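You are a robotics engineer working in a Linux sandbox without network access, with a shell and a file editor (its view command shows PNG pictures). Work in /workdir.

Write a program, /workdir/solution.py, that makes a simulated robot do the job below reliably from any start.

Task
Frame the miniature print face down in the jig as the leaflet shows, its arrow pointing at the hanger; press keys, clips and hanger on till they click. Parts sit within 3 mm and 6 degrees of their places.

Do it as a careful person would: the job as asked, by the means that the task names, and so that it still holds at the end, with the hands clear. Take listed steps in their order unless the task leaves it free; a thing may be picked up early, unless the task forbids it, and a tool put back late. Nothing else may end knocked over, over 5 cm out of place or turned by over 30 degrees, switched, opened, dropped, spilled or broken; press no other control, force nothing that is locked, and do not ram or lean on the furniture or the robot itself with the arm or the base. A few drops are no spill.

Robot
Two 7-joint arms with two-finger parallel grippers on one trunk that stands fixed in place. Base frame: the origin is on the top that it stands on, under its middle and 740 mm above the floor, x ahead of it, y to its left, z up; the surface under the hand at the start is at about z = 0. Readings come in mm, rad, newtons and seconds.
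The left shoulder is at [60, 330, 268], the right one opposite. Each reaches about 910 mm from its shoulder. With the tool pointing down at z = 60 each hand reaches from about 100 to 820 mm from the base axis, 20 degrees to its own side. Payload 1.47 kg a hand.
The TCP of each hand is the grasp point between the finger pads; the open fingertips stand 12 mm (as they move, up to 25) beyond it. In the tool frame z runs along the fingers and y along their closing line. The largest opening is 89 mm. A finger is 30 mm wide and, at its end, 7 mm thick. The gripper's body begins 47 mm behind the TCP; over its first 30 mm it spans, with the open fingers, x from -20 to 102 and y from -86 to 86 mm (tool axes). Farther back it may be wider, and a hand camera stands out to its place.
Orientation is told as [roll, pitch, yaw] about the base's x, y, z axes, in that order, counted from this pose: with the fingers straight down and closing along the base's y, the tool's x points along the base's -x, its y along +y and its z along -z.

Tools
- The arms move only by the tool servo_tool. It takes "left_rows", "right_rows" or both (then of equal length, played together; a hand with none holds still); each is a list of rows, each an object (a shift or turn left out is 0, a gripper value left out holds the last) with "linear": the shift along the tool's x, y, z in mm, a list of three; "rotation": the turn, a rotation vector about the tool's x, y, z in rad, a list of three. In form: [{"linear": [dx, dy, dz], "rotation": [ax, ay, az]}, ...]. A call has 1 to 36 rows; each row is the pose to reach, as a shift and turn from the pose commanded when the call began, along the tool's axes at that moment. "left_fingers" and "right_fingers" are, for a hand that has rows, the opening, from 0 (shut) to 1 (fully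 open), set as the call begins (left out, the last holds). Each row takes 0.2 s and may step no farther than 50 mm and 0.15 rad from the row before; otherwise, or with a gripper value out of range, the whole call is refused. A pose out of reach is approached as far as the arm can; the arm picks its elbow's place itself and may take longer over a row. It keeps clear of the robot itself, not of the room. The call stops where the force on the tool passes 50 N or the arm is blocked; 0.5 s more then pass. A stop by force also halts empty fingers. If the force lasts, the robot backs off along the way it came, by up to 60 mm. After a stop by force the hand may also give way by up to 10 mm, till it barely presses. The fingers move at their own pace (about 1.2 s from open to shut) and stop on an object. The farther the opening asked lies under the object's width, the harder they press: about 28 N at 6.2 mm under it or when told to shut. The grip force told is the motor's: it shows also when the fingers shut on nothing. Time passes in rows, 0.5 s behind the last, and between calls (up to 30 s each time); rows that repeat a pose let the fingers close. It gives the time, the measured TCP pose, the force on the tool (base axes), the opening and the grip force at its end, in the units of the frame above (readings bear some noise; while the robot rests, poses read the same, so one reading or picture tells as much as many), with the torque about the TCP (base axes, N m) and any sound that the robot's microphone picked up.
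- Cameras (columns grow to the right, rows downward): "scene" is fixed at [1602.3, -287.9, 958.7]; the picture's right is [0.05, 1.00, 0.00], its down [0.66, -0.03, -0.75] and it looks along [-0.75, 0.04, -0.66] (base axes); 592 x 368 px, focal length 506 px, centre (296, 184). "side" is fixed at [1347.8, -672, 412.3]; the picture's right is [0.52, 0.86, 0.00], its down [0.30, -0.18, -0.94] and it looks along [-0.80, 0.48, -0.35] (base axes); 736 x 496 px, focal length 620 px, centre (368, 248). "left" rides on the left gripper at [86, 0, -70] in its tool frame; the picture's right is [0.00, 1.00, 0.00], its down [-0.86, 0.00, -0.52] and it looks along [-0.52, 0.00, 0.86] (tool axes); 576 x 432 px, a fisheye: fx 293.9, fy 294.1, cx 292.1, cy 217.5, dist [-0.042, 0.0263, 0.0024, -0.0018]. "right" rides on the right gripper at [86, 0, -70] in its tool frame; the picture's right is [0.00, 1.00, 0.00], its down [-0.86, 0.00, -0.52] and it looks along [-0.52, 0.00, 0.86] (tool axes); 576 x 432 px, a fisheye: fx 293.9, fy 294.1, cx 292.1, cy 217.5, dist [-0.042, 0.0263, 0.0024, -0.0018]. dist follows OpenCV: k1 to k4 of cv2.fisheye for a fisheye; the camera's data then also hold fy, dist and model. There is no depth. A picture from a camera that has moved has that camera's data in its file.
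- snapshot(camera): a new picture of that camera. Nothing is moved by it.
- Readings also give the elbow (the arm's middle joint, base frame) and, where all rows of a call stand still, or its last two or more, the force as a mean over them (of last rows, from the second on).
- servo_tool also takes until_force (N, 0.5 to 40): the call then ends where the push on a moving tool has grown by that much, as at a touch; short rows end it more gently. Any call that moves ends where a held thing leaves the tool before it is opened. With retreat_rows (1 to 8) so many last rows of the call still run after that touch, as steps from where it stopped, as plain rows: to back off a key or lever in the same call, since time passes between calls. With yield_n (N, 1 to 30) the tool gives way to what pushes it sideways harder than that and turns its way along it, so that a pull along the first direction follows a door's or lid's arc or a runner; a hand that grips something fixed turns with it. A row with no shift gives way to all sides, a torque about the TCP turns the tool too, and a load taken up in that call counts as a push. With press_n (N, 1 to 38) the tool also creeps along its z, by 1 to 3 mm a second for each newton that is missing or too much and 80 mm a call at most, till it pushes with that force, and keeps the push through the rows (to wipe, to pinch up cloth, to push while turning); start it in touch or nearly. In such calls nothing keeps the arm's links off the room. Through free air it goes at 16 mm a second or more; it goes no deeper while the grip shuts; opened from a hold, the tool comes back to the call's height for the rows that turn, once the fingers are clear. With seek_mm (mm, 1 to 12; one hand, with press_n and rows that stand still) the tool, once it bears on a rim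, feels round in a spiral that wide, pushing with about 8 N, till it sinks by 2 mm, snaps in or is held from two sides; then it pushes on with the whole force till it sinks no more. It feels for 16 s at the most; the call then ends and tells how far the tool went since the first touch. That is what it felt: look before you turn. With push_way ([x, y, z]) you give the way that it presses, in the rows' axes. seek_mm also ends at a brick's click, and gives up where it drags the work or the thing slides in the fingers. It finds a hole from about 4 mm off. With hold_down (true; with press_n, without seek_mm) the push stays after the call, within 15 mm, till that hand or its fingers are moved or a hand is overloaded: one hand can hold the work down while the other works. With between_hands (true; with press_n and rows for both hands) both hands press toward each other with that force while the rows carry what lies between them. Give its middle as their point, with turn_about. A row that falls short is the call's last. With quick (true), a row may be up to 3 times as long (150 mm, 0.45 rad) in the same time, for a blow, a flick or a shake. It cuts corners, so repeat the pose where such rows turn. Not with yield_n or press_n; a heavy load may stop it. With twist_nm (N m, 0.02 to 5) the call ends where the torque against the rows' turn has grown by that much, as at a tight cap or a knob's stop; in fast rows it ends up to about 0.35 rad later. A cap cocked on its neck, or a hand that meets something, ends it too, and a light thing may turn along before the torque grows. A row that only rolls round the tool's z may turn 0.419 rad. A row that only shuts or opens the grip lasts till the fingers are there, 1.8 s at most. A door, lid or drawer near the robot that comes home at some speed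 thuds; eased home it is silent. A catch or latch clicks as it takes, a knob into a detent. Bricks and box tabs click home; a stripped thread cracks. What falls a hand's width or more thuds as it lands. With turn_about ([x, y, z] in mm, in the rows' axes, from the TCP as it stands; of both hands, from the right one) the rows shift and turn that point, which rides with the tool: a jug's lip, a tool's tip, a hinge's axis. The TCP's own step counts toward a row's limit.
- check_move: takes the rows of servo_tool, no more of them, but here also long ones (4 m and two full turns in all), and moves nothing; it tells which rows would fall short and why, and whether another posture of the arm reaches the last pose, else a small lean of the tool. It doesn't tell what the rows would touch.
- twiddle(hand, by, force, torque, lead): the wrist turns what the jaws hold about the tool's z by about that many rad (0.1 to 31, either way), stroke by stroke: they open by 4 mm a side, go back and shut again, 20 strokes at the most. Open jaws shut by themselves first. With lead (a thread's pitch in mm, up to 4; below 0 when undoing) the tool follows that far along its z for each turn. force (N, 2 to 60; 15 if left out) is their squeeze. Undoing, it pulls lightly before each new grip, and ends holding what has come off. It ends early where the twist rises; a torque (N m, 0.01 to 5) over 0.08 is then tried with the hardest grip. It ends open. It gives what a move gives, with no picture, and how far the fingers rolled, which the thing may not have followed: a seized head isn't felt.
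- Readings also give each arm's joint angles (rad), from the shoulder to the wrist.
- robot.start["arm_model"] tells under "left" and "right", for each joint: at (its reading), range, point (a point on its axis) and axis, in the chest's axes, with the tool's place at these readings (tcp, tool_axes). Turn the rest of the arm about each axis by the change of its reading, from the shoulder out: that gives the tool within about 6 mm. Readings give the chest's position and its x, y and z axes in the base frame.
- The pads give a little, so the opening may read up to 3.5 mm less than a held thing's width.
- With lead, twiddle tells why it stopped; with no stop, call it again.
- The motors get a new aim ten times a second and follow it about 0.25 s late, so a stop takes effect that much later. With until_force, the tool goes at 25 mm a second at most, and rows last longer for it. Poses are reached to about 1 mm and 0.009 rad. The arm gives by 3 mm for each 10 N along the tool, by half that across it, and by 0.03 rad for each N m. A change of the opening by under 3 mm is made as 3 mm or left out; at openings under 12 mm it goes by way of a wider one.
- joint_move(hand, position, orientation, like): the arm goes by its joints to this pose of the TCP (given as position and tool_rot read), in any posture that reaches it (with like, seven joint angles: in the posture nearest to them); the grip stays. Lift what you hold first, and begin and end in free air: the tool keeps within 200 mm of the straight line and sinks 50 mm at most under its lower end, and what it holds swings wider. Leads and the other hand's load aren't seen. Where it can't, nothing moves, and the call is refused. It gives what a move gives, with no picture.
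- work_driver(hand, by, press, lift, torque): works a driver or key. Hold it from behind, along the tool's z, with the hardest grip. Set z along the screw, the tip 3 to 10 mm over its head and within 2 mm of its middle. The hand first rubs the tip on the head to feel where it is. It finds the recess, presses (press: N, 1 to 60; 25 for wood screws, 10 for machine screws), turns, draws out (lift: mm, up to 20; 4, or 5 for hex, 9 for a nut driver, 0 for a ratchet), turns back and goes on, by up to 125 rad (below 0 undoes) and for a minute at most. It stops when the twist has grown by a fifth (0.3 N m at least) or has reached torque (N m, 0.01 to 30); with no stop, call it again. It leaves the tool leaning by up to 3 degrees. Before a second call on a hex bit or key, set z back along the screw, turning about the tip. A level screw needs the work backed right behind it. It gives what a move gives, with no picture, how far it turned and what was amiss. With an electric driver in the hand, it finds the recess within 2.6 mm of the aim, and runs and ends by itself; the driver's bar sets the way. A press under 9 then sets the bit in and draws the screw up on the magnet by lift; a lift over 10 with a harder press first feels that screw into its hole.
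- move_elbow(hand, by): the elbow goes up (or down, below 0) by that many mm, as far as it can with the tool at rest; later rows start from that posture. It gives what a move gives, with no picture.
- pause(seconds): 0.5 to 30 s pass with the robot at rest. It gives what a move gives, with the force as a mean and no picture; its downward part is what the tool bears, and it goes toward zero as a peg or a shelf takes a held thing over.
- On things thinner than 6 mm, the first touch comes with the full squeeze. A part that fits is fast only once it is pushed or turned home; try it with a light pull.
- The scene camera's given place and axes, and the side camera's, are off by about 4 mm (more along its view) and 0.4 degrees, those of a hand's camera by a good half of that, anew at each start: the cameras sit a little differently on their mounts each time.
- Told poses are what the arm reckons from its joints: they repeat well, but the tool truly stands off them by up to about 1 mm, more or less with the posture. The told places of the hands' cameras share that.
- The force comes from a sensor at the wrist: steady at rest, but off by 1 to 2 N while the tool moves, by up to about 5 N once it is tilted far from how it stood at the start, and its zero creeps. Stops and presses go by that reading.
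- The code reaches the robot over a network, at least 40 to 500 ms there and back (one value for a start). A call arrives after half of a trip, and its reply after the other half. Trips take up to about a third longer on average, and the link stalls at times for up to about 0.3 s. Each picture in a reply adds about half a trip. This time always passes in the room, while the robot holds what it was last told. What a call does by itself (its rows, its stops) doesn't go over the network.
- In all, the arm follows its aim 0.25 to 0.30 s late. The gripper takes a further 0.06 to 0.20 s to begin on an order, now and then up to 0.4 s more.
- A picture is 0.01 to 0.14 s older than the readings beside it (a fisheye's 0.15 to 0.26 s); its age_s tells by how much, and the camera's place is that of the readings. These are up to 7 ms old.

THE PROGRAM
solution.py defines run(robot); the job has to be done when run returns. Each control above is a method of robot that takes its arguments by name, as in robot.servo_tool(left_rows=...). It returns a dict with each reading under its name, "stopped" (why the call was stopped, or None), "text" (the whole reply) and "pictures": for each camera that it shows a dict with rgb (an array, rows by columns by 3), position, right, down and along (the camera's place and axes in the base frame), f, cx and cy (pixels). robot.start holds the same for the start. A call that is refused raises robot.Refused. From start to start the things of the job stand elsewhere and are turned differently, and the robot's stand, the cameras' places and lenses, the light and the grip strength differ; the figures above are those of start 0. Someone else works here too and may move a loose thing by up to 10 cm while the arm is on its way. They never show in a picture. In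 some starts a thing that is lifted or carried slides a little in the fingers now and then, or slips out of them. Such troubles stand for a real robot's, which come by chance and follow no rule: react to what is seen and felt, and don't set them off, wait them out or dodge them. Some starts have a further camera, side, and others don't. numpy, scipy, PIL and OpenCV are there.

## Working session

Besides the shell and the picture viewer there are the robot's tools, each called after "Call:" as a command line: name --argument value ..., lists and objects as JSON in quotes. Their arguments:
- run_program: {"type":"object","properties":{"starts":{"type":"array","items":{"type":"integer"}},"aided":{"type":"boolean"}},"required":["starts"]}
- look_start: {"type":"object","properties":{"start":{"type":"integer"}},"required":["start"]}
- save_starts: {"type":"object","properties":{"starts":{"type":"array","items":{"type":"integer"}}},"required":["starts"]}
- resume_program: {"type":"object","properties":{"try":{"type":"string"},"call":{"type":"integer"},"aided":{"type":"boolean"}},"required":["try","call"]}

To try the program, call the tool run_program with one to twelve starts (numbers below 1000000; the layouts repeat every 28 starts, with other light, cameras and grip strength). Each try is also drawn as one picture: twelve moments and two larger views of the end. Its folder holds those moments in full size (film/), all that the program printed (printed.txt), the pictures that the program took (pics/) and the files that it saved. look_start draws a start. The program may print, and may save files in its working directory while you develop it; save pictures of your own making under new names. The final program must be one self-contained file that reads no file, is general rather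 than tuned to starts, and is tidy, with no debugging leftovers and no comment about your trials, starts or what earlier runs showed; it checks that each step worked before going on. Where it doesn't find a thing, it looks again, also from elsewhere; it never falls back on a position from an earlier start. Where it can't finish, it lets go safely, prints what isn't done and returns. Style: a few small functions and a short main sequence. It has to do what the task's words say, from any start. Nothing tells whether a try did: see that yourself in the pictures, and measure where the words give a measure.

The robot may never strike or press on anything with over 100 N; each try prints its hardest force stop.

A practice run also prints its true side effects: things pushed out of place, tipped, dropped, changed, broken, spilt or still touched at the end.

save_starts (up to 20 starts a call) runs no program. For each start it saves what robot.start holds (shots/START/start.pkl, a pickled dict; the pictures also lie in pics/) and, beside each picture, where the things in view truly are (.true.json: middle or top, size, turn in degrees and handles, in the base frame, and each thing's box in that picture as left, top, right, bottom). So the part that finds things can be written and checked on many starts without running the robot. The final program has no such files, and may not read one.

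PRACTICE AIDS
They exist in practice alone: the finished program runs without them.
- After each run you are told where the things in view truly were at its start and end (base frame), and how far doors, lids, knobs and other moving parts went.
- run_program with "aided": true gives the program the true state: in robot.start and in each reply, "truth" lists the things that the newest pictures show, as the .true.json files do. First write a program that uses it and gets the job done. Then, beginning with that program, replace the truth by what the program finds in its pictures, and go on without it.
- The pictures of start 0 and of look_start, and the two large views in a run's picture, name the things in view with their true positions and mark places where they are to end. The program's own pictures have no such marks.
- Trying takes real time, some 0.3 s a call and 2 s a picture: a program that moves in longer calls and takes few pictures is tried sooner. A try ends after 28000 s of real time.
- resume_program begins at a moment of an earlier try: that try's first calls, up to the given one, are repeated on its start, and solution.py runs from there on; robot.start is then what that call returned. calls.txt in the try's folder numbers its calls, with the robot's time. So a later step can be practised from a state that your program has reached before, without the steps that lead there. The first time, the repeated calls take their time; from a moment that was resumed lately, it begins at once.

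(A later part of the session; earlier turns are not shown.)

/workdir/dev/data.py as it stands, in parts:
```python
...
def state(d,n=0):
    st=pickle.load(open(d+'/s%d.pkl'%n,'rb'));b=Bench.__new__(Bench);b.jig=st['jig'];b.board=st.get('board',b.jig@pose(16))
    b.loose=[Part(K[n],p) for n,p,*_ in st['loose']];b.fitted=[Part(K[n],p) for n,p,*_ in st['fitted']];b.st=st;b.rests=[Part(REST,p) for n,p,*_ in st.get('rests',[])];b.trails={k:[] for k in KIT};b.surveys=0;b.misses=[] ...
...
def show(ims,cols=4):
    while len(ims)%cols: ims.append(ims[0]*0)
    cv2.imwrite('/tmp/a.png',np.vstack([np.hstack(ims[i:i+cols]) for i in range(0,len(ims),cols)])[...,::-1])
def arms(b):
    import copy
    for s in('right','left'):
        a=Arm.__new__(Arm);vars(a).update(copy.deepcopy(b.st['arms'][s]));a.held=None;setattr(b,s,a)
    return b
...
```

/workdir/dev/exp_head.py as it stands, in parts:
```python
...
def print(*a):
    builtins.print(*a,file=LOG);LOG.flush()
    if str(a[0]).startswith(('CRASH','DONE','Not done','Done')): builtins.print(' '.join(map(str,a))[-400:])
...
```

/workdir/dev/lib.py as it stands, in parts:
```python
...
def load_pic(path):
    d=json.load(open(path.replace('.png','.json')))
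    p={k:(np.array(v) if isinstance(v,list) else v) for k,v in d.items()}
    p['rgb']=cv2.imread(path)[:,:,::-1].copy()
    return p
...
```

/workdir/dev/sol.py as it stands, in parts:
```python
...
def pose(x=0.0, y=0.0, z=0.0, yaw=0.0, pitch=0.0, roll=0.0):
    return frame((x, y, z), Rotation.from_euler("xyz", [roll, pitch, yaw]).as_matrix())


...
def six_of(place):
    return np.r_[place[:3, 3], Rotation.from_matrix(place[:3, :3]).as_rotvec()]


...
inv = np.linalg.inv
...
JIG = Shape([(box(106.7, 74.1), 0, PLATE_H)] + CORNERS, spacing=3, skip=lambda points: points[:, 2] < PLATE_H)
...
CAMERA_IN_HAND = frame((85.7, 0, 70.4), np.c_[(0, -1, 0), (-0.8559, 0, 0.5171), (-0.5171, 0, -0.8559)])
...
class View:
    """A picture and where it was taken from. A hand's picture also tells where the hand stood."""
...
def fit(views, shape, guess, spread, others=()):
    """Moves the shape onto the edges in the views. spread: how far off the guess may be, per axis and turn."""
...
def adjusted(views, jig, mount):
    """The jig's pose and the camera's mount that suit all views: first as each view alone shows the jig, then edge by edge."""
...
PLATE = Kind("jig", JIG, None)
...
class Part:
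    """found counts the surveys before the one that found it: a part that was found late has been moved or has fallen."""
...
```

View /workdir/runs/045_start1002/film.png

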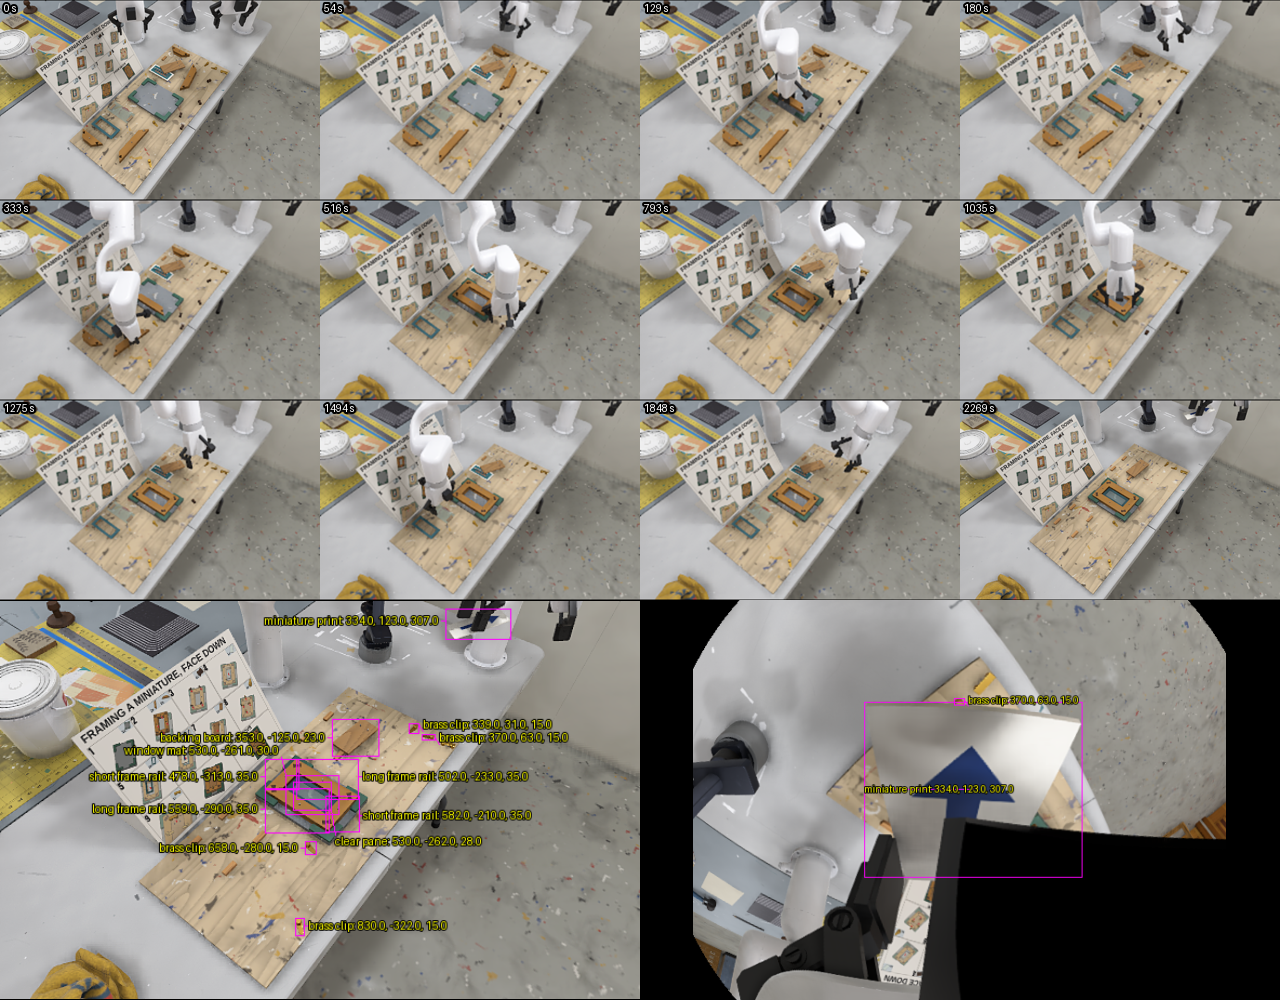

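```bash
cd /workdir; ls runs/045_start1002/pics/*.png | sed 's/.*\///' | sort -n | tail -14 | tr '\n' ' '; ls runs/045_start1002/pics/*.png | wc -l; tail -75 runs/045_start1002/calls.txt | tr '\n' ';'; echo; cat runs/045_start1002/pics/1396_left.json; echo; cat runs/045_start1002/pics/1396_right.json; for s in 1002 1009 1010; do stat -c '%y %n' runs/045_start$s/film.png runs/045_start$s/calls.txt; done; grep -h "meet\|swung\|after" runs/04[01]*/log.txt runs/03[56]*/log.txt | grep -A3 meet | cut -c1-150 | head -60
```

```text
1336_right.png 1362_right.png 1365_right.png 1368_right.png 1371_right.png 1374_right.png 1378_right.png 1381_right.png 1384_right.png 1387_right.png 1390_right.png 1396_left.png 1408_right.png 1410_right.png 327
1311 2158.2 s joint_move;1312 2159.5 s servo_tool;1313 2159.6 s snapshot;1314 2161.1 s joint_move;1315 2162.4 s servo_tool;1316 2162.6 s snapshot;1317 2164.1 s joint_move;1318 2165.4 s servo_tool;1319 2165.6 s snapshot;1320 2167.2 s joint_move;1321 2168.5 s servo_tool;1322 2168.6 s snapshot;1323 2170.3 s joint_move;1324 2171.6 s servo_tool;1325 2171.7 s snapshot;1326 2185.3 s joint_move;1327 2186.6 s servo_tool;1328 2189.1 s joint_move;1329 2190.4 s servo_tool;1330 2191.7 s servo_tool;1331 2191.8 s snapshot;1332 2193.9 s servo_tool;1333 2195.8 s servo_tool;1334 2197.7 s servo_tool;1335 2199.6 s servo_tool;1336 2200.8 s servo_tool;1337 2202.8 s joint_move;1338 2204.1 s servo_tool;1339 2207.8 s servo_tool;1340 2210.3 s joint_move;1341 2211.6 s servo_tool;1342 2215.3 s servo_tool;1343 2215.5 s snapshot;1344 2217.7 s servo_tool;1345 2217.8 s snapshot;1346 2219.8 s servo_tool;1347 2222.2 s servo_tool;1348 2223.7 s servo_tool;1349 2224.6 s servo_tool;1350 2227.9 s servo_tool;1351 2228.8 s servo_tool;1352 2230.5 s joint_move;1353 2232.0 s servo_tool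;1354 2233.6 s joint_move;1355 2234.5 s servo_tool;1356 2235.4 s servo_tool;1357 2237.7 s servo_tool;1358 2238.6 s servo_tool;1359 2240.6 s servo_tool;1360 2241.7 s joint_move;1361 2242.6 s servo_tool;1362 2243.5 s servo_tool;1363 2244.8 s servo_tool;1364 2246.0 s joint_move;1365 2246.9 s servo_tool;1366 2247.8 s servo_tool;1367 2249.1 s servo_tool;1368 2250.3 s joint_move;1369 2251.2 s servo_tool;1370 2252.1 s servo_tool;1371 2253.4 s servo_tool;1372 2255.0 s servo_tool;1373 2256.0 s joint_move;1374 2256.9 s servo_tool;1375 2257.8 s servo_tool;1376 2259.1 s servo_tool;1377 2260.3 s joint_move;1378 2261.2 s servo_tool;1379 2262.1 s servo_tool;1380 2263.3 s servo_tool;1381 2264.6 s joint_move;1382 2265.4 s servo_tool;1383 2266.3 s servo_tool;1384 2267.6 s servo_tool;1385 2268.8 s joint_move;
{"position": [419.3, -158.4, 174.1], "right": [-0.7021, 0.7121, -0.0007], "down": [0.6815, 0.6721, 0.2893], "along": [0.2065, 0.2026, -0.9572], "f": 293.9, "cx": 292.1, "cy": 217.5, "fy": 294.1, "dist": [-0.042, 0.0263, 0.0024, -0.0018], "model": "fisheye", "age_s": 0.213}
1970-01-01 00:00:00.000000000 +0000 runs/045_start1002/film.png
1970-01-01 00:00:00.000000000 +0000 runs/045_start1002/calls.txt
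1970-01-01 00:00:00.000000000 +0000 runs/045_start1009/film.png
1970-01-01 00:00:00.000000000 +0000 runs/045_start1009/calls.txt
1970-01-01 00:00:00.000000000 +0000 runs/045_start1010/film.png
1970-01-01 00:00:00.000000000 +0000 runs/045_start1010/calls.txt
  meet [380.   0. 170.]
  swung [ 0.79  0.19 -0.57  2.6   1.81  1.58 -2.75] 77.34268968657213 [ 0.03 -0.03 -0.4   0.   -0.   -0.  ]
  swung [ 0.62  0.36 -0.64  2.58  1.64  1.77 -2.87] 49.31661241346259 [ 0.2 -0.1  0.7 -0.   0.   0. ]
  after [ 0.02 -0.65 -0.02  2.32 -0.01  1.47 -1.88] [ 0.88  0.02 -0.11  2.25 -0.01  0.86 -0.78]
  meet [380.   0. 170.]
  swung [ 0.79  0.19 -0.58  2.6   1.81  1.58 -2.75] 77.33662444295393 [-0.35  0.37  0.5   0.    0.    0.  ]
  swung [ 0.63  0.37 -0.64  2.58  1.65  1.78 -2.87] 53.055351373583875 [ 0.2  0.1  0.  -0.  -0.  -0. ]
  after [ 0.02 -0.65 -0.02  2.32 -0.01  1.47 -1.87] [ 0.9   0.02 -0.12  2.26 -0.01  0.85 -0.8 ]
  meet [380.   0. 170.]
  swung [ 0.78  0.18 -0.57  2.6   1.81  1.58 -2.75] 77.12438232289966 [-0.16 -0.04  0.7  -0.   -0.    0.  ]
  swung [ 0.62  0.36 -0.63  2.58  1.65  1.77 -2.87] 40.046817270645036 [ 0.2 -0.3 -0.2 -0.   0.  -0. ]
  after [ 0.02 -0.64 -0.01  2.31 -0.01  1.48 -1.87] [ 0.9   0.04 -0.13  2.24  0.01  0.88 -0.79]
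  meet [380.   0. 170.]
  swung [ 0.79  0.18 -0.58  2.6   1.81  1.57 -2.75] 77.47550221957414 [-0.08  0.18 -0.1   0.    0.    0.  ]
  swung [ 0.63  0.36 -0.64  2.59  1.65  1.77 -2.87] 69.68291571616096 [ 0.3  0.4 -0.1  0.   0.  -0. ]
  after [ 0.02 -0.64 -0.01  2.31 -0.01  1.47 -1.87] [ 0.91  0.03 -0.13  2.24 -0.01  0.87 -0.8 ]
  meet [380.   0. 170.]
  swung [ 0.8   0.19 -0.58  2.6   1.81  1.58 -2.75] 77.28598613573621 [-0.32 -0.04  0.3   0.    0.   -0.  ]
  swung [ 0.63  0.36 -0.64  2.58  1.64  1.77 -2.87] 50.61487926460211 [ 0.7 -0.1 -0.4  0.  -0.   0. ]
  after [ 0.02 -0.65 -0.01  2.32 -0.01  1.47 -1.87] [ 0.91  0.05 -0.12  2.22 -0.04  0.92 -0.76]
  meet [380.   0. 220.]
  swung [ 0.97 -0.03 -0.74  2.62  1.76  1.43 -2.62] 75.04805333733341 [ 0.5   0.35 -0.1   0.    0.    0.  ]
  swung [ 0.85  0.17 -0.87  2.63  1.61  1.7  -2.73] 30.7248889172904 [ 0.5 -0.1 -0.2  0.   0.   0. ]
  after [ 0.02 -0.65 -0.01  2.32 -0.01  1.47 -1.87] [ 0.91 -0.02 -0.13  2.13 -0.03  1.07 -0.77]
  meet [380.   0. 170.]
  swung [ 0.8   0.2  -0.59  2.6   1.82  1.59 -2.75] 77.56421007825801 [-0.32  0.09 -0.2  -0.   -0.   -0.  ]
  swung [ 0.62  0.36 -0.64  2.58  1.65  1.77 -2.87] 86.29422454312581 [ 0.   0.2  0.5 -0.  -0.   0. ]
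  after [ 0.02 -0.65 -0.02  2.32 -0.01  1.47 -1.87] [ 0.91  0.03 -0.13  2.24 -0.    0.87 -0.79]
  meet [380.   0. 170.]
  swung [ 0.82  0.19 -0.6   2.6   1.81  1.58 -2.74] 77.38324577494348 [ 0.3   0.07 -0.4  -0.   -0.    0.  ]
  swung [ 0.61  0.36 -0.63  2.58  1.65  1.77 -2.88] 33.72483178701813 [ 0.4 -0.3  0.2 -0.  -0.   0. ]
  after [ 0.02 -0.65 -0.02  2.31 -0.01  1.47 -1.87] [ 0.89  0.03 -0.12  2.24  0.    0.89 -0.8 ]
  meet [380.   0. 170.]
  swung [ 0.78  0.19 -0.58  2.6   1.8   1.59 -2.75] 77.29175979579574 [ 0.02  0.4  -0.36  0.    0.   -0.  ]
  swung [ 0.62  0.35 -0.63  2.59  1.65  1.76 -2.87] 30.038012922243524 [ 0.3  0.3  0.2 -0.   0.  -0. ]
  after [ 0.02 -0.64 -0.02  2.31 -0.01  1.47 -1.87] [ 0.9   0.03 -0.13  2.24  0.01  0.87 -0.8 ]
  meet [380.   0. 170.]
  swung [ 0.84  0.2  -0.64  2.6   1.81  1.6  -2.75] 77.4173474836573 [ 0.12 -0.22 -0.1   0.    0.   -0.  ]
  swung [ 0.63  0.36 -0.64  2.58  1.65  1.77 -2.87] 29.806541035076947 [-0.2 -0.1  0.3 -0.   0.  -0. ]
  after [ 0.02 -0.65 -0.02  2.32 -0.01  1.47 -1.87] [ 0.94  0.07 -0.14  2.19 -0.04  0.93 -0.76]
  meet [380.   0. 170.]
  swung [ 0.79  0.18 -0.59  2.61  1.81  1.58 -2.75] 77.11453650111491 [-0.39  0.44  0.3   0.   -0.   -0.  ]
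  swung [ 0.62  0.36 -0.63  2.59  1.65  1.77 -2.88] 50.23397516595429 [ 0.   0.4  0.6 -0.  -0.   0. ]
  after [ 0.02 -0.64 -0.02  2.31 -0.01  1.47 -1.87] [ 0.92  0.04 -0.14  2.24  0.    0.87 -0.81]
  meet [380.   0. 170.]
  swung [ 0.82  0.19 -0.62  2.6   1.8   1.6  -2.75] 77.33476847919582 [-0.05  0.84  0.2  -0.   -0.    0.  ]
  swung [ 0.63  0.36 -0.64  2.58  1.65  1.76 -2.87] 51.79694499689616 [ 0.1 -0.7 -0.3  0.   0.   0. ]
  after [ 0.02 -0.65 -0.01  2.32 -0.01  1.47 -1.87] [ 0.92  0.07 -0.12  2.19 -0.05  0.93 -0.74]
  meet [380.   0. 170.]
  swung [ 0.81  0.19 -0.61  2.61  1.81  1.59 -2.74] 77.09272723827115 [0.1  0.02 0.2  0.   0.   0.  ]
  swung [ 0.62  0.36 -0.63  2.58  1.65  1.76 -2.87] 69.45240777232793 [-0.1 -0.4  0.7 -0.   0.  -0. ]
  after [ 0.02 -0.65 -0.01  2.32 -0.01  1.47 -1.87] [ 0.9   0.03 -0.13  2.24  0.01  0.87 -0.8 ]
  meet [380.   0. 170.]
  swung [ 0.86  0.2  -0.66  2.6   1.81  1.61 -2.75] 77.36773759332397 [ 0.06  0.22 -0.    0.    0.    0.  ]
  swung [ 0.63  0.36 -0.64  2.58  1.65  1.77 -2.87] 70.0781946475475 [ 0.3 -0.5 -0.1  0.  -0.  -0. ]
  after [ 0.02 -0.65 -0.01  2.32 -0.01  1.47 -1.88] [ 0.93  0.07 -0.13  2.19 -0.04  0.94 -0.74]
  meet [380.   0. 170.]
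  swung [ 0.85  0.2  -0.65  2.6   1.81  1.61 -2.75] 77.54197350042548 [-0.13  0.04  0.37 -0.    0.    0.  ]
  swung [ 0.62  0.36 -0.63  2.58  1.65  1.77 -2.87] 74.33497111913333 [ 0.1 -0.1  0.3 -0.  -0.   0. ]
  after [ 0.02 -0.65 -0.02  2.31 -0.01  1.47 -1.87] [ 0.9   0.03 -0.12  2.25  0.01  0.86 -0.79]cat: runs/045_start1002/pics/1396_right.json: No such file or directory
```

```bash
cd /workdir; python3 - <<'EOF'
import glob,re
for d in sorted(glob.glob('runs/045_*')):
    L=[l.split() for l in open(d+'/calls.txt')];T=[float(l[1]) for l in L];N=''.join({'servo_tool':'s','joint_move':'J','snapshot':'P'}[l[3]] for l in L)
    for m in re.finditer('JssJssPsP',N):
        i=m.start();print(d[-4:],i+1,' '.join('%s%.1f'%(N[k],T[k]-T[k-1]) for k in range(i,i+24) if k<len(N)))
EOF
grep -h '!!' runs/0[34]*/log.txt | sed -E 's/[0-9.]+/N/g' | cut -c1-150 | sort | uniq -c | sort -rn | head -20
```

```text
1000 407 J3.8 s1.2 s3.7 J2.4 s1.2 s3.7 P0.1 s2.3 P0.2 s1.9 s1.8 s1.8 s1.3 s3.2 J1.7 s1.3 s3.2 P0.2 J1.8 s1.2 P0.2 s0.9 s1.2 P0.2
1001 431 J3.9 s1.3 s3.8 J2.3 s1.4 s3.7 P0.2 s2.4 P0.2 s2.0 s2.0 s1.9 s1.3 s3.4 J1.8 s1.3 s3.4 P0.2 J2.0 s1.3 P0.2 s1.1 s1.3 P0.2
1002 1337 J2.0 s1.3 s3.7 J2.5 s1.3 s3.7 P0.2 s2.2 P0.1 s2.0 s2.4 s1.5 s0.9 s3.3 s0.9 J1.7 s1.5 J1.6 s0.9 s0.9 s2.3 s0.9 s2.0 J1.1
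1003 375 J4.0 s1.5 s3.9 J2.5 s1.5 s3.9 P0.4 s2.6 P0.4 s2.2 s2.3 s2.0 s1.5 s3.6 J2.0 s1.5 s3.4 P0.3 J2.4 s1.5 P0.3 s1.4 s1.4 P0.3
1004 376 J4.0 s1.5 s3.9 J2.5 s1.5 s3.9 P0.4 s2.6 P0.4 s2.3 s1.7 s2.1 s1.5 s3.6 J2.0 s1.5 s3.5 P0.4 J2.2 s1.5 P0.3 s1.4 s1.5 P0.3
1005 544 J3.9 s1.3 s3.6 J2.4 s1.3 s3.6 P0.1 s2.4 P0.1 s1.9 s2.1 s1.8 s1.4 s3.3 J1.9 s1.3 s3.2 P0.1 J2.8 s1.2 P0.1 s1.0 s1.3 P0.1
1006 431 J4.2 s1.4 s3.8 J2.4 s1.4 s3.9 P0.3 s2.3 P0.3 s2.2 s2.3 s2.0 s1.4 s3.4 J1.9 s1.4 s3.4 P0.2 J2.1 s1.4 P0.3 s1.2 s1.4 P0.2
1007 474 J4.1 s1.5 s4.0 J2.5 s1.6 s3.8 P0.3 s2.5 P0.4 s2.3 s1.9 s1.8 s1.5 s3.5 J2.0 s1.6 s3.4 P0.3 J2.3 s1.5 P0.3 s1.3 s1.6 P0.3
1008 453 J2.1 s1.4 s3.9 J2.4 s1.5 s3.8 P0.4 s2.6 P0.4 s2.1 s2.1 s2.0 s1.5 s3.4 J2.0 s1.5 s3.5 P0.3 J5.0 s1.5 P0.3 s1.3 s1.5 P0.4
1009 481 J2.6 s2.0 s3.7 J2.4 s1.3 s3.7 P0.2 s2.4 P0.2 s2.0 s1.8 s1.9 s1.3 s3.3 J1.8 s1.4 s3.3 P0.1 J4.8 s1.3 P0.1 s1.1 s1.3 P0.2
1011 499 J3.9 s1.2 s3.6 J2.3 s1.3 s3.7 P0.1 s2.3 P0.1 s2.0 s1.9 s1.8 s1.3 s3.2 J1.8 s1.2 s3.3 P0.1 J2.1 s1.2 P0.1 s1.0 s1.3 P0.1
    364    !! ['heard: snap']
     44    !! ['the right upper arm leant on something, up to N N']
     43    !! ['stopped in row N (right hand): the held thing left the tool; the commanded pose is now the measured one']
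     27    !! ['right hand out of reach, approached as far as the arm can: row N (row N: the arm would meet the other arm; short by N mm and N']
     19    !! ['stopped (right hand): the held thing left the tool; the commanded pose is now the measured one']
      3    !! ['right hand out of reach, approached as far as the arm can: row N (row N: the arm is stretched; short by N mm and N rad)']
      3    !! ['right hand out of reach, approached as far as the arm can: row N (row N: joint N at its end (N is at the shoulder); short by N ']
      2    !! ['heard: thud']
      1    !! ['stopped in row N (right hand): the arm was blocked (hand on the other arm); the commanded pose is now the measured one']
      1    !! ['right hand out of reach, approached as far as the arm can: row N (row N: the arm would meet the other arm; short by N mm and N', 'stopped in r
      1    !! ['right hand out of reach, approached as far as the arm can: row N (row N: joint N at its end (N is at the shoulder); short by N m']
      1    !! ['heard: thud', 'stopped in row N (right hand): the held thing left the tool; the commanded pose is now the measured one']
      1    !! ['heard: thud', 'stopped (right hand): the held thing left the tool; the commanded pose is now the measured one']
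```

```bash
cd /workdir; python3 - <<'EOF'
import cv2,glob,numpy as np
d='runs/045_start1002/pics/'
a=[cv2.imread(d+f) for f in('1396_left.png','1408_right.png','1410_right.png')]
def last(r,n):
    return sorted(glob.glob('runs/045_start%d/pics/*_right.png'%r),key=lambda f:int(f.split('/')[-1].split('_')[0]))
b=[cv2.imread(f) for f in last(1009,0)[-10:]]
cv2.imwrite('/tmp/a.png',np.vstack([np.hstack(a),np.hstack([b[0],b[4],b[5]])]))
for r in(1009,1010): print(r,len(last(r,0)))
EOF
```

```text
1009 232
1010 534
```

View /tmp/a.png

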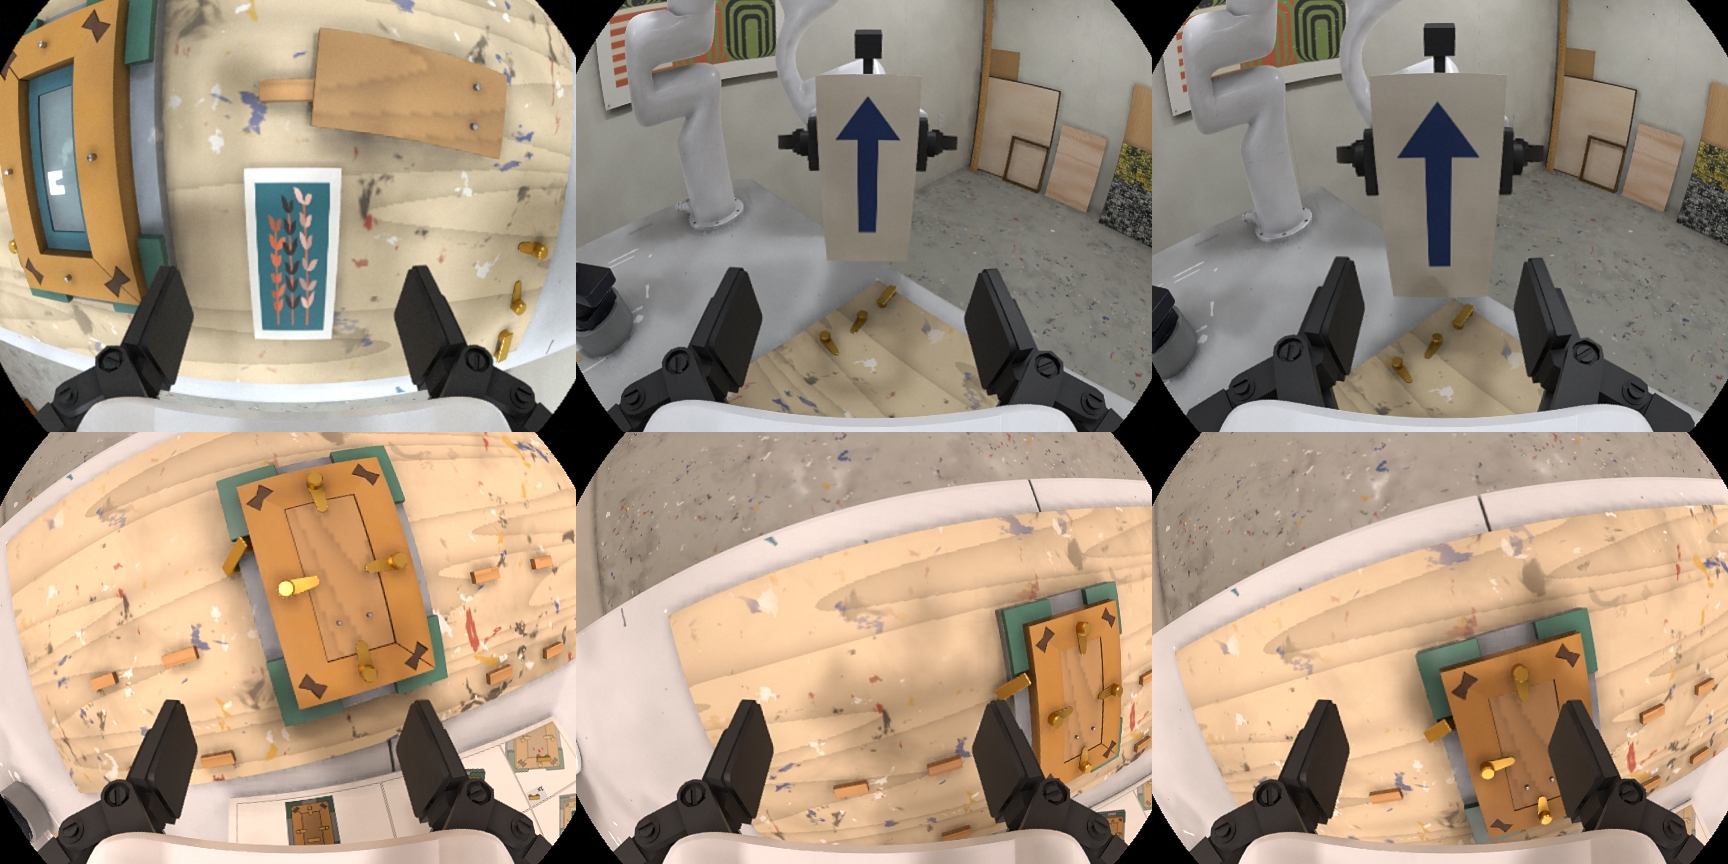

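View /workdir/runs/045_start1009/film.png

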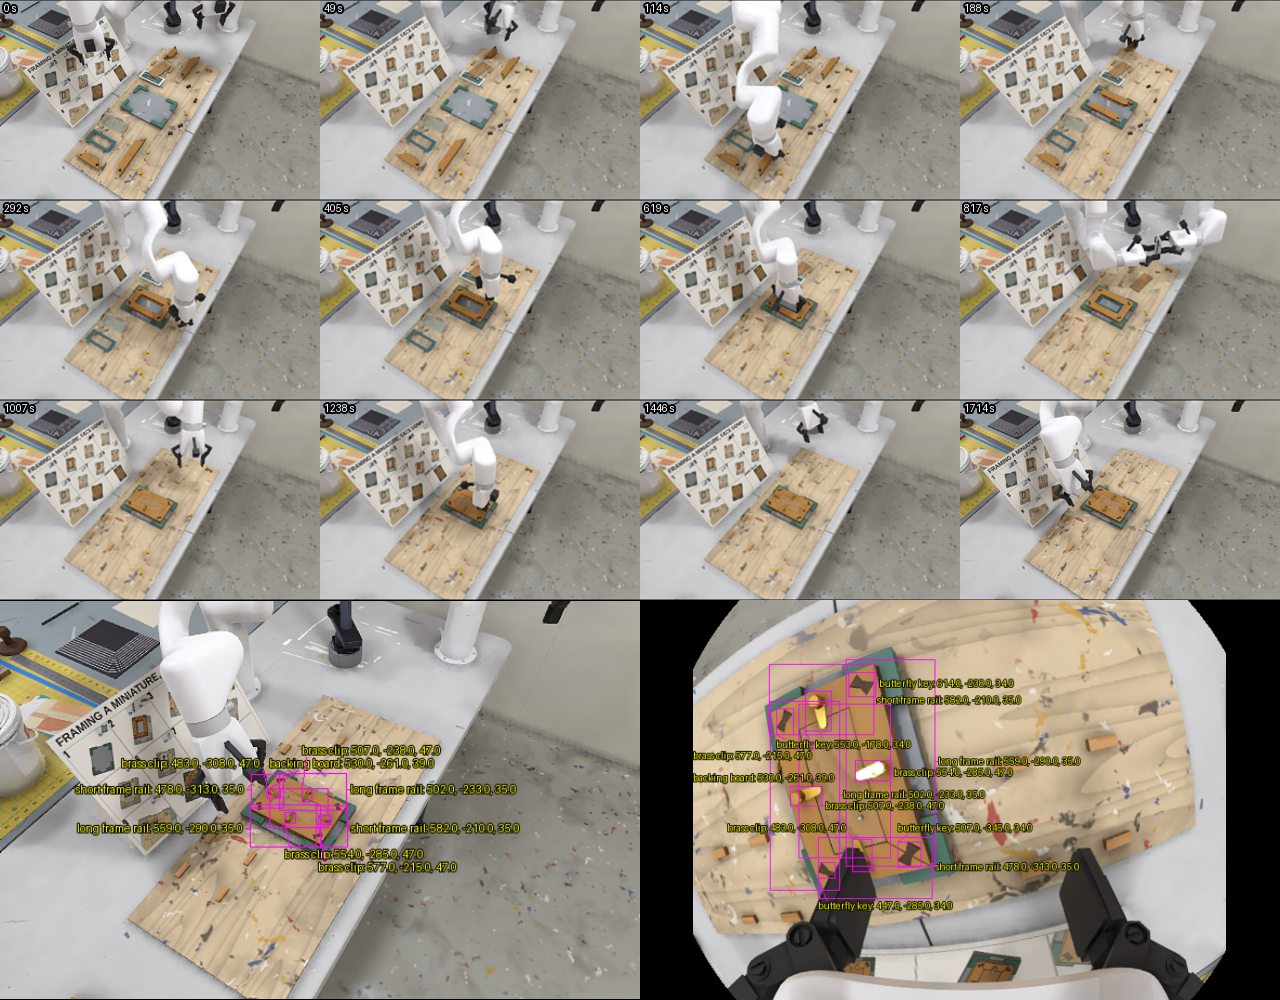

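```bash
cd /workdir; grep -h -B2 "left the tool" runs/03[5-9]*/log.txt runs/04*/log.txt | grep -v "^--" | sed -E 's/[-0-9. ]+/ /g' | cut -c1-40 | paste - - - | sort | uniq -c | sort -rn | head -12; python3 - <<'EOF'
import glob,re,cv2,numpy as np
for r in(1010,1002):
    d='runs/045_start%d'%r
    L=[l.split() for l in open(d+'/calls.txt')];T=[float(l[1]) for l in L];N=''.join({'servo_tool':'s','joint_move':'J','snapshot':'P'}[l[3]] for l in L)
    s=re.sub(r'((?:s?J+s+P){10})',lambda m:'[S]',N[:1250] if r==1002 else N[:900]);print(r,s)
fs=sorted(glob.glob('runs/045_start1010/pics/*_right.png'),key=lambda f:int(f.split('/')[-1].split('_')[0]))
print([f.split('/')[-1][:-10] for f in fs[:130]])
EOF
```

```text
     11  # 	 held [ ] [ ]	 !! ['stopped (right hand): the held thi
      6 survey hanger: clip: clip: clip: fallen 	 pluck fallen clip [ ]	 !! ['stopped in row (right hand): the h
      4  pick long rail support [ ] cost tilt wi	 grip [ ] twist 	 !! ['stopped in row (right hand): the h
      2  pick backing support [ ] cost tilt widt	 grip [ ] twist 	 !! ['stopped in row (right hand): the h
      2  held [ ] [ ]	 spot 	 !! ['stopped in row (right hand): the h
      2  held [ ] [ ]	 !! ['stopped (right hand): the held thi	gone []
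      2  examine [ ] [ ] clip / [ ] tilt 	survey hanger: clip: clip: clip: backing	 !! ['stopped in row (right hand): the h
      1 survey mat: face up : clip: clip: clip: 	 !! ['stopped in row (right hand): the h	 !! ['stopped in row (right hand): the h
      1 survey hanger: clip: clip: clip: backing	 pluck print [ ]	 !! ['stopped in row (right hand): the h
      1 survey hanger: clip: clip: clip: backing	 !! ['stopped in row (right hand): the h	 examine [ ] [ ] clip / [ ] tilt 
      1 survey hanger: clip: clip: clip: backing	 !! ['stopped in row (right hand): the h	 # 
      1 survey backing: mat: face up : hanger: c	 !! ['stopped in row (right hand): the h	 !! ['stopped in row (right hand): the h
1010 J[S]JsPJsPJsPJsPJsPJsPJssPssss[S]JssPssssPsJsPssPssPssssssssPsJssPssssPsJJssssJssPssssPsJsPssPssPssssssssPJssPssssPsJsPssPssPssssssssPsJssPssssPsJJssssJssPssssPsJsPssPssssssssPJssPssssPsJssJssPssssPsJsPssPssssssJssPssssPsJsPssPssPssssJssPssssPsJsssssJssPssssPsJsPssPssssssssJsssssssssssssssssss[S]JsPsJsPsJsPsJsPsJsPsJsPsJsPJsPJsPsJssssJsssss[S]JsPsJsPsJsPsJssPssssPsJJsssss[S]JsPsJsPsJsPsJssPssssPsJsPssPssssssssJssssssssssssssssssssssssssssssssPJssPssssPJssssssss[S]JssPssssPssssss[S]JsPsJsPsJsPsJsPsJsPsJsPsJsPsJsPsJsPssJssssssss[S][S][S]sJsPsJsPsJsPsJsPsJssPssssPsJssssssJsPJsPJsPJsPJsPJsPJsPJsPJsP
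1002 J[S]JsPJsPJsPJsPJsPJsPJssPssssPsJsPssPssssssssPJssPssssPsJssss[S]JssPssss[S]JssPssssPsJsssssJssPssssPsJsPssPssssssssPJssPssssPsJsPssPssPssssssssPJssPssssPsJsPssPssPssPssssssssPJssPsssssss[S]JsPsJsPsJsPsJssPssssPsJsPssPssssssJssPsssssss[S]JsPsJsPsJsPsJssPssssPsJsPssPssPssssssJssPsssssss[S]JsPsJsPsJsPsJssPssssPsJsPssPssssssJssPssssssss[S]JsPsJsPsJsPsJssPsssssss[S]JsPsJsPsJsPsJssPssssss[S]JsPsJsPsJsPsJssPssssss[S]JsPsJsPsJsPsJssPssssPsJsssss[S]JssPssssPsJsssss[S]JsPsJsPsJsPsJssPssssPsJsPssPssPssPssPsssssJssssssssJssssssssJssssssssJssssssssJssPsssssss[S]JssPsssssss[S]JssPsssssss[S]JssPsssssss[S]JssPsssssss[S]JssPsssssss[S]JssPssssPsJsPssPssPssPssPssssJssssJssPsssssss[S]JssPssssPsJsssssJsPJsPJsPJsPJsPJsPJsPJsPJsP
['000', '007', '011', '015', '019', '023', '027', '032', '036', '039', '043', '047', '050', '054', '058', '061', '065', '070', '080', '083', '087', '090', '094', '097', '101', '104', '108', '111', '116', '122', '126', '130', '133', '143', '149', '155', '168', '174', '178', '181', '184', '194', '199', '204', '209', '212', '215', '225', '230', '236', '249', '255', '259', '262', '272', '276', '281', '290', '295', '300', '303', '314', '319', '323', '326', '329', '338', '343', '355', '360', '364', '368', '402', '405', '408', '411', '414', '418', '421', '424', '427', '430', '433', '438', '442', '446', '450', '455', '459', '462', '465', '482', '485', '488', '491', '495', '498', '501', '504', '507', '510', '513', '517', '522', '527', '532', '545', '549', '552', '555', '558', '561', '564', '567', '570', '573', '576', '581', '585', '590', '595', '599', '602', '646', '650', '655', '669', '672', '675', '678']
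```

```bash
cd /workdir; python3 - <<'EOF'
import glob,re,cv2,numpy as np
for r in(1002,1000,1010):
    d='runs/045_start%d'%r
    L=[l.split() for l in open(d+'/calls.txt')];T=[float(l[1]) for l in L];N=''.join({'servo_tool':'s','joint_move':'J','snapshot':'P'}[l[3]] for l in L)
    idx=np.cumsum([c=='P' for c in N])-1
    print(r)
    for m in list(re.finditer('JssPsss',N))[:{1002:40,1000:12,1010:22}[r]]:
        i=m.start()+3;print('  #%d'%idx[i],i+1,' '.join('%s%.1f'%(N[k],T[k]-T[k-1]) for k in range(i+1,i+7)))
EOF
```

```text
1002
  #16 55 s1.9 s1.9 s2.1 s1.9 P0.2 s1.0
  #21 80 s1.9 s1.8 s2.1 s1.9 P0.2 s1.1
  #33 126 s1.0 s1.1 s1.3 s1.8 s1.3 J5.7
  #44 165 s1.8 s1.9 s2.1 s1.9 P0.2 s1.1
  #46 181 s1.9 s1.9 s2.1 s1.9 P0.2 s1.0
  #51 206 s1.9 s1.9 s2.1 s1.9 P0.1 s1.1
  #57 234 s1.8 s1.9 s2.1 s1.9 P0.2 s1.1
  #64 265 s1.8 s1.9 s1.3 s1.4 s1.8 s1.3
  #78 319 s1.8 s2.1 s2.1 s1.9 P0.2 s1.0
  #82 341 s1.8 s1.9 s2.7 s0.9 s1.2 s1.3
  #96 395 s1.8 s1.9 s2.1 s1.9 P0.1 s1.1
  #101 420 s1.8 s1.9 s1.4 s0.9 s1.3 s1.3
  #115 474 s1.8 s1.9 s2.1 s1.9 P0.2 s1.0
  #119 496 s1.8 s1.9 s2.1 s1.5 s0.9 s0.8
  #133 551 s1.8 s1.9 s2.4 s0.9 s1.4 s1.3
  #147 605 s1.8 s1.9 s0.9 s1.3 s1.3 s2.9
  #161 658 s1.9 s1.9 s0.9 s1.3 s1.3 s3.3
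  #175 711 s1.8 s1.9 s2.1 s1.9 P0.1 s1.1
  #187 758 s1.8 s1.9 s2.1 s1.9 P0.2 s1.3
  #202 817 s1.8 s1.9 s2.1 s1.9 P0.1 s1.1
  #209 883 s1.8 s1.9 s1.9 s0.9 s1.3 s1.3
  #220 925 s1.8 s1.9 s2.1 s0.9 s1.5 s1.3
  #231 967 s1.8 s1.9 s2.4 s0.9 s1.4 s1.3
  #242 1009 s1.9 s1.9 s1.9 s0.9 s1.2 s1.4
  #253 1051 s1.8 s1.9 s2.6 s0.9 s2.1 s1.5
  #264 1093 s1.9 s1.9 s1.9 s0.8 s1.3 s1.3
  #275 1135 s1.8 s1.9 s1.9 s1.9 P0.2 s1.0
  #282 1169 s1.8 s1.9 s1.8 s0.9 s1.3 s1.3
  #293 1211 s1.8 s1.9 s2.3 s1.9 P0.2 s1.1
  #305 1257 s1.9 s1.8 s1.9 s1.9 P0.2 s1.1
  #320 1331 s2.1 s1.9 s1.9 s1.9 s1.2 J2.0
1000
  #16 55 s1.8 s1.8 s2.1 s1.8 P0.1 s1.8
  #21 80 s1.9 s1.8 s2.1 s1.8 P0.2 s1.0
  #28 111 s1.8 s1.8 s2.1 s1.8 P0.1 s1.0
  #33 136 s1.8 s1.8 s1.9 s1.8 P0.2 s1.0
  #38 161 s1.7 s1.8 s2.1 s1.8 P0.1 s1.0
  #43 185 s1.8 s1.8 s2.0 s1.9 P0.1 s0.9
  #48 209 s1.7 s1.9 s1.8 s1.8 P0.2 s1.0
  #52 229 s1.7 s1.8 s2.1 s1.8 P0.1 s1.2
  #54 245 s1.7 s1.8 s2.1 s1.8 P0.1 s1.0
  #59 303 s1.7 s1.9 s2.2 s1.9 P0.1 s0.9
  #63 328 s1.8 s1.8 s2.3 s1.8 P0.1 s1.0
  #67 353 s1.7 s1.9 s2.0 s1.9 P0.1 J1.6
1010
  #16 55 s1.4 s1.2 s1.6 s2.1 s1.6 J2.4
  #27 94 s2.2 s2.2 s2.3 s2.1 P0.4 s1.4
  #33 123 s2.2 s2.1 s2.3 s2.1 P0.4 s2.7
  #35 139 s2.3 s2.1 s2.3 s2.2 P0.5 s1.4
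  #41 167 s2.1 s2.1 s2.4 s2.1 P0.4 s1.4
  #47 196 s2.2 s2.2 s2.3 s2.1 P0.5 s2.4
  #49 212 s2.2 s2.1 s2.1 s2.1 P0.4 s1.5
  #54 237 s2.2 s2.1 s2.2 s2.2 P0.4 s1.5
  #56 250 s2.1 s2.3 s2.5 s2.2 P0.3 s1.4
  #60 272 s2.2 s2.1 s2.0 s2.1 P0.5 s1.4
  #65 295 s2.1 s2.1 s2.4 s2.2 P0.4 s1.6
  #67 311 s2.1 s2.1 s2.4 s2.2 P0.3 s1.4
  #103 474 s2.1 s2.2 s2.3 s2.1 P0.5 s1.6
  #118 534 s2.1 s2.1 s2.1 s2.2 P0.3 s1.4
  #123 592 s2.1 s2.1 s2.3 s2.2 P0.5 J7.6
  #135 641 s2.1 s2.2 s2.3 s2.2 P0.3 s4.2
  #190 860 s2.2 s2.1 s2.1 s2.2 P0.3 s1.4
  #257 1128 s2.2 s2.1 s2.3 s2.2 P0.4 s1.4
  #262 1153 s2.1 s2.2 s2.3 s2.1 P0.4 s1.3
  #268 1180 s2.1 s2.2 s2.3 s2.1 P0.5 s1.5
```

```bash
cd /workdir/dev; cat > clean.py <<'EOF'
from data import *
def cl(r):
    d='/workdir/runs/045_start%d'%r;fs=[f for f in sorted(glob.glob(d+'/pics/*.png'),key=lambda f:int(f.split('/')[-1].split('_')[0])) if '/000_' not in f]
    ref=sorted(x for x in glob.glob('/workdir/runs/0[34]*_start*/s0.pkl') if int(x.split('start')[-1].split('/')[0])%28==r%28 and '041' not in x)[-1]
    b=arms(state(ref[:-7],0));vs=[View(load_pic(f),CAMERA_IN_HAND,89) for f in fs[:4]]
    b.jig,mount=adjusted(vs,b.jig,CAMERA_IN_HAND);b.board=b.jig@pose(16);b.fitted=[Part(PLATE,b.jig)];b.right.mount=mount
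    print(ref,'jig',six_of(b.jig)*S,'mount',six_of(inv(CAMERA_IN_HAND)@mount)*S,[round(fit([v],JIG,b.jig,(.3,.3,.3,0,0,0)).support,2) for v in vs])
    return b,(lambda k,o=89:View(load_pic(fs[k]),mount,o)),fs
EOF
cat > t9.py <<'EOF'
from clean import *
b,get,fs=cl(1002)
ims=[]
for k in(64,75,78,82,101,119,133,147,161,209,220,275):
    v=get(k);im=cv2.resize(v.rgb.astype(np.uint8)[60:400,120:460],(440,440),interpolation=cv2.INTER_CUBIC);cv2.putText(im,str(k),(5,30),0,1,(255,0,0),2);ims.append(im);print(k,six_of(v.hand)*S)
show(ims,4)
EOF
python3 t9.py
```

```text
/workdir/runs/036_start50/s0.pkl jig [ 529.99 -263.44    9.      0.      0.     44.75] mount [ 2.51  0.29 -0.39 -0.09  0.04 -0.12] [np.float32(0.94), np.float32(0.93), np.float32(0.95), np.float32(0.89)]
64 [ 690.38 -171.23   92.19    0.08   -0.06  146.35]
75 [ 683.17 -170.44   79.98   -0.05   -5.45   -0.16]
78 [ 629.41 -165.66   92.33   -0.01    0.1   155.56]
82 [ 574.48  -65.53   91.75    0.15    0.13 -176.76]
101 [ 691.1  -170.35   92.32    0.31    0.14  143.31]
119 [ 690.17 -171.4    90.97    0.17    0.14  142.04]
133 [ 714.83 -149.41   82.88    0.2     0.02  143.2 ]
147 [ 713.27 -154.04   75.98    0.13   -0.11 -128.05]
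161 [ 721.2  -160.27   76.46   -0.1     0.01  -37.99]
209 [ 563.53 -439.64   86.77   -0.09    0.16   44.59]
220 [ 593.1  -411.24   86.46    0.01    0.11 -135.61]
275 [ 566.69 -442.26   86.41    0.15   -0.     41.54]
```

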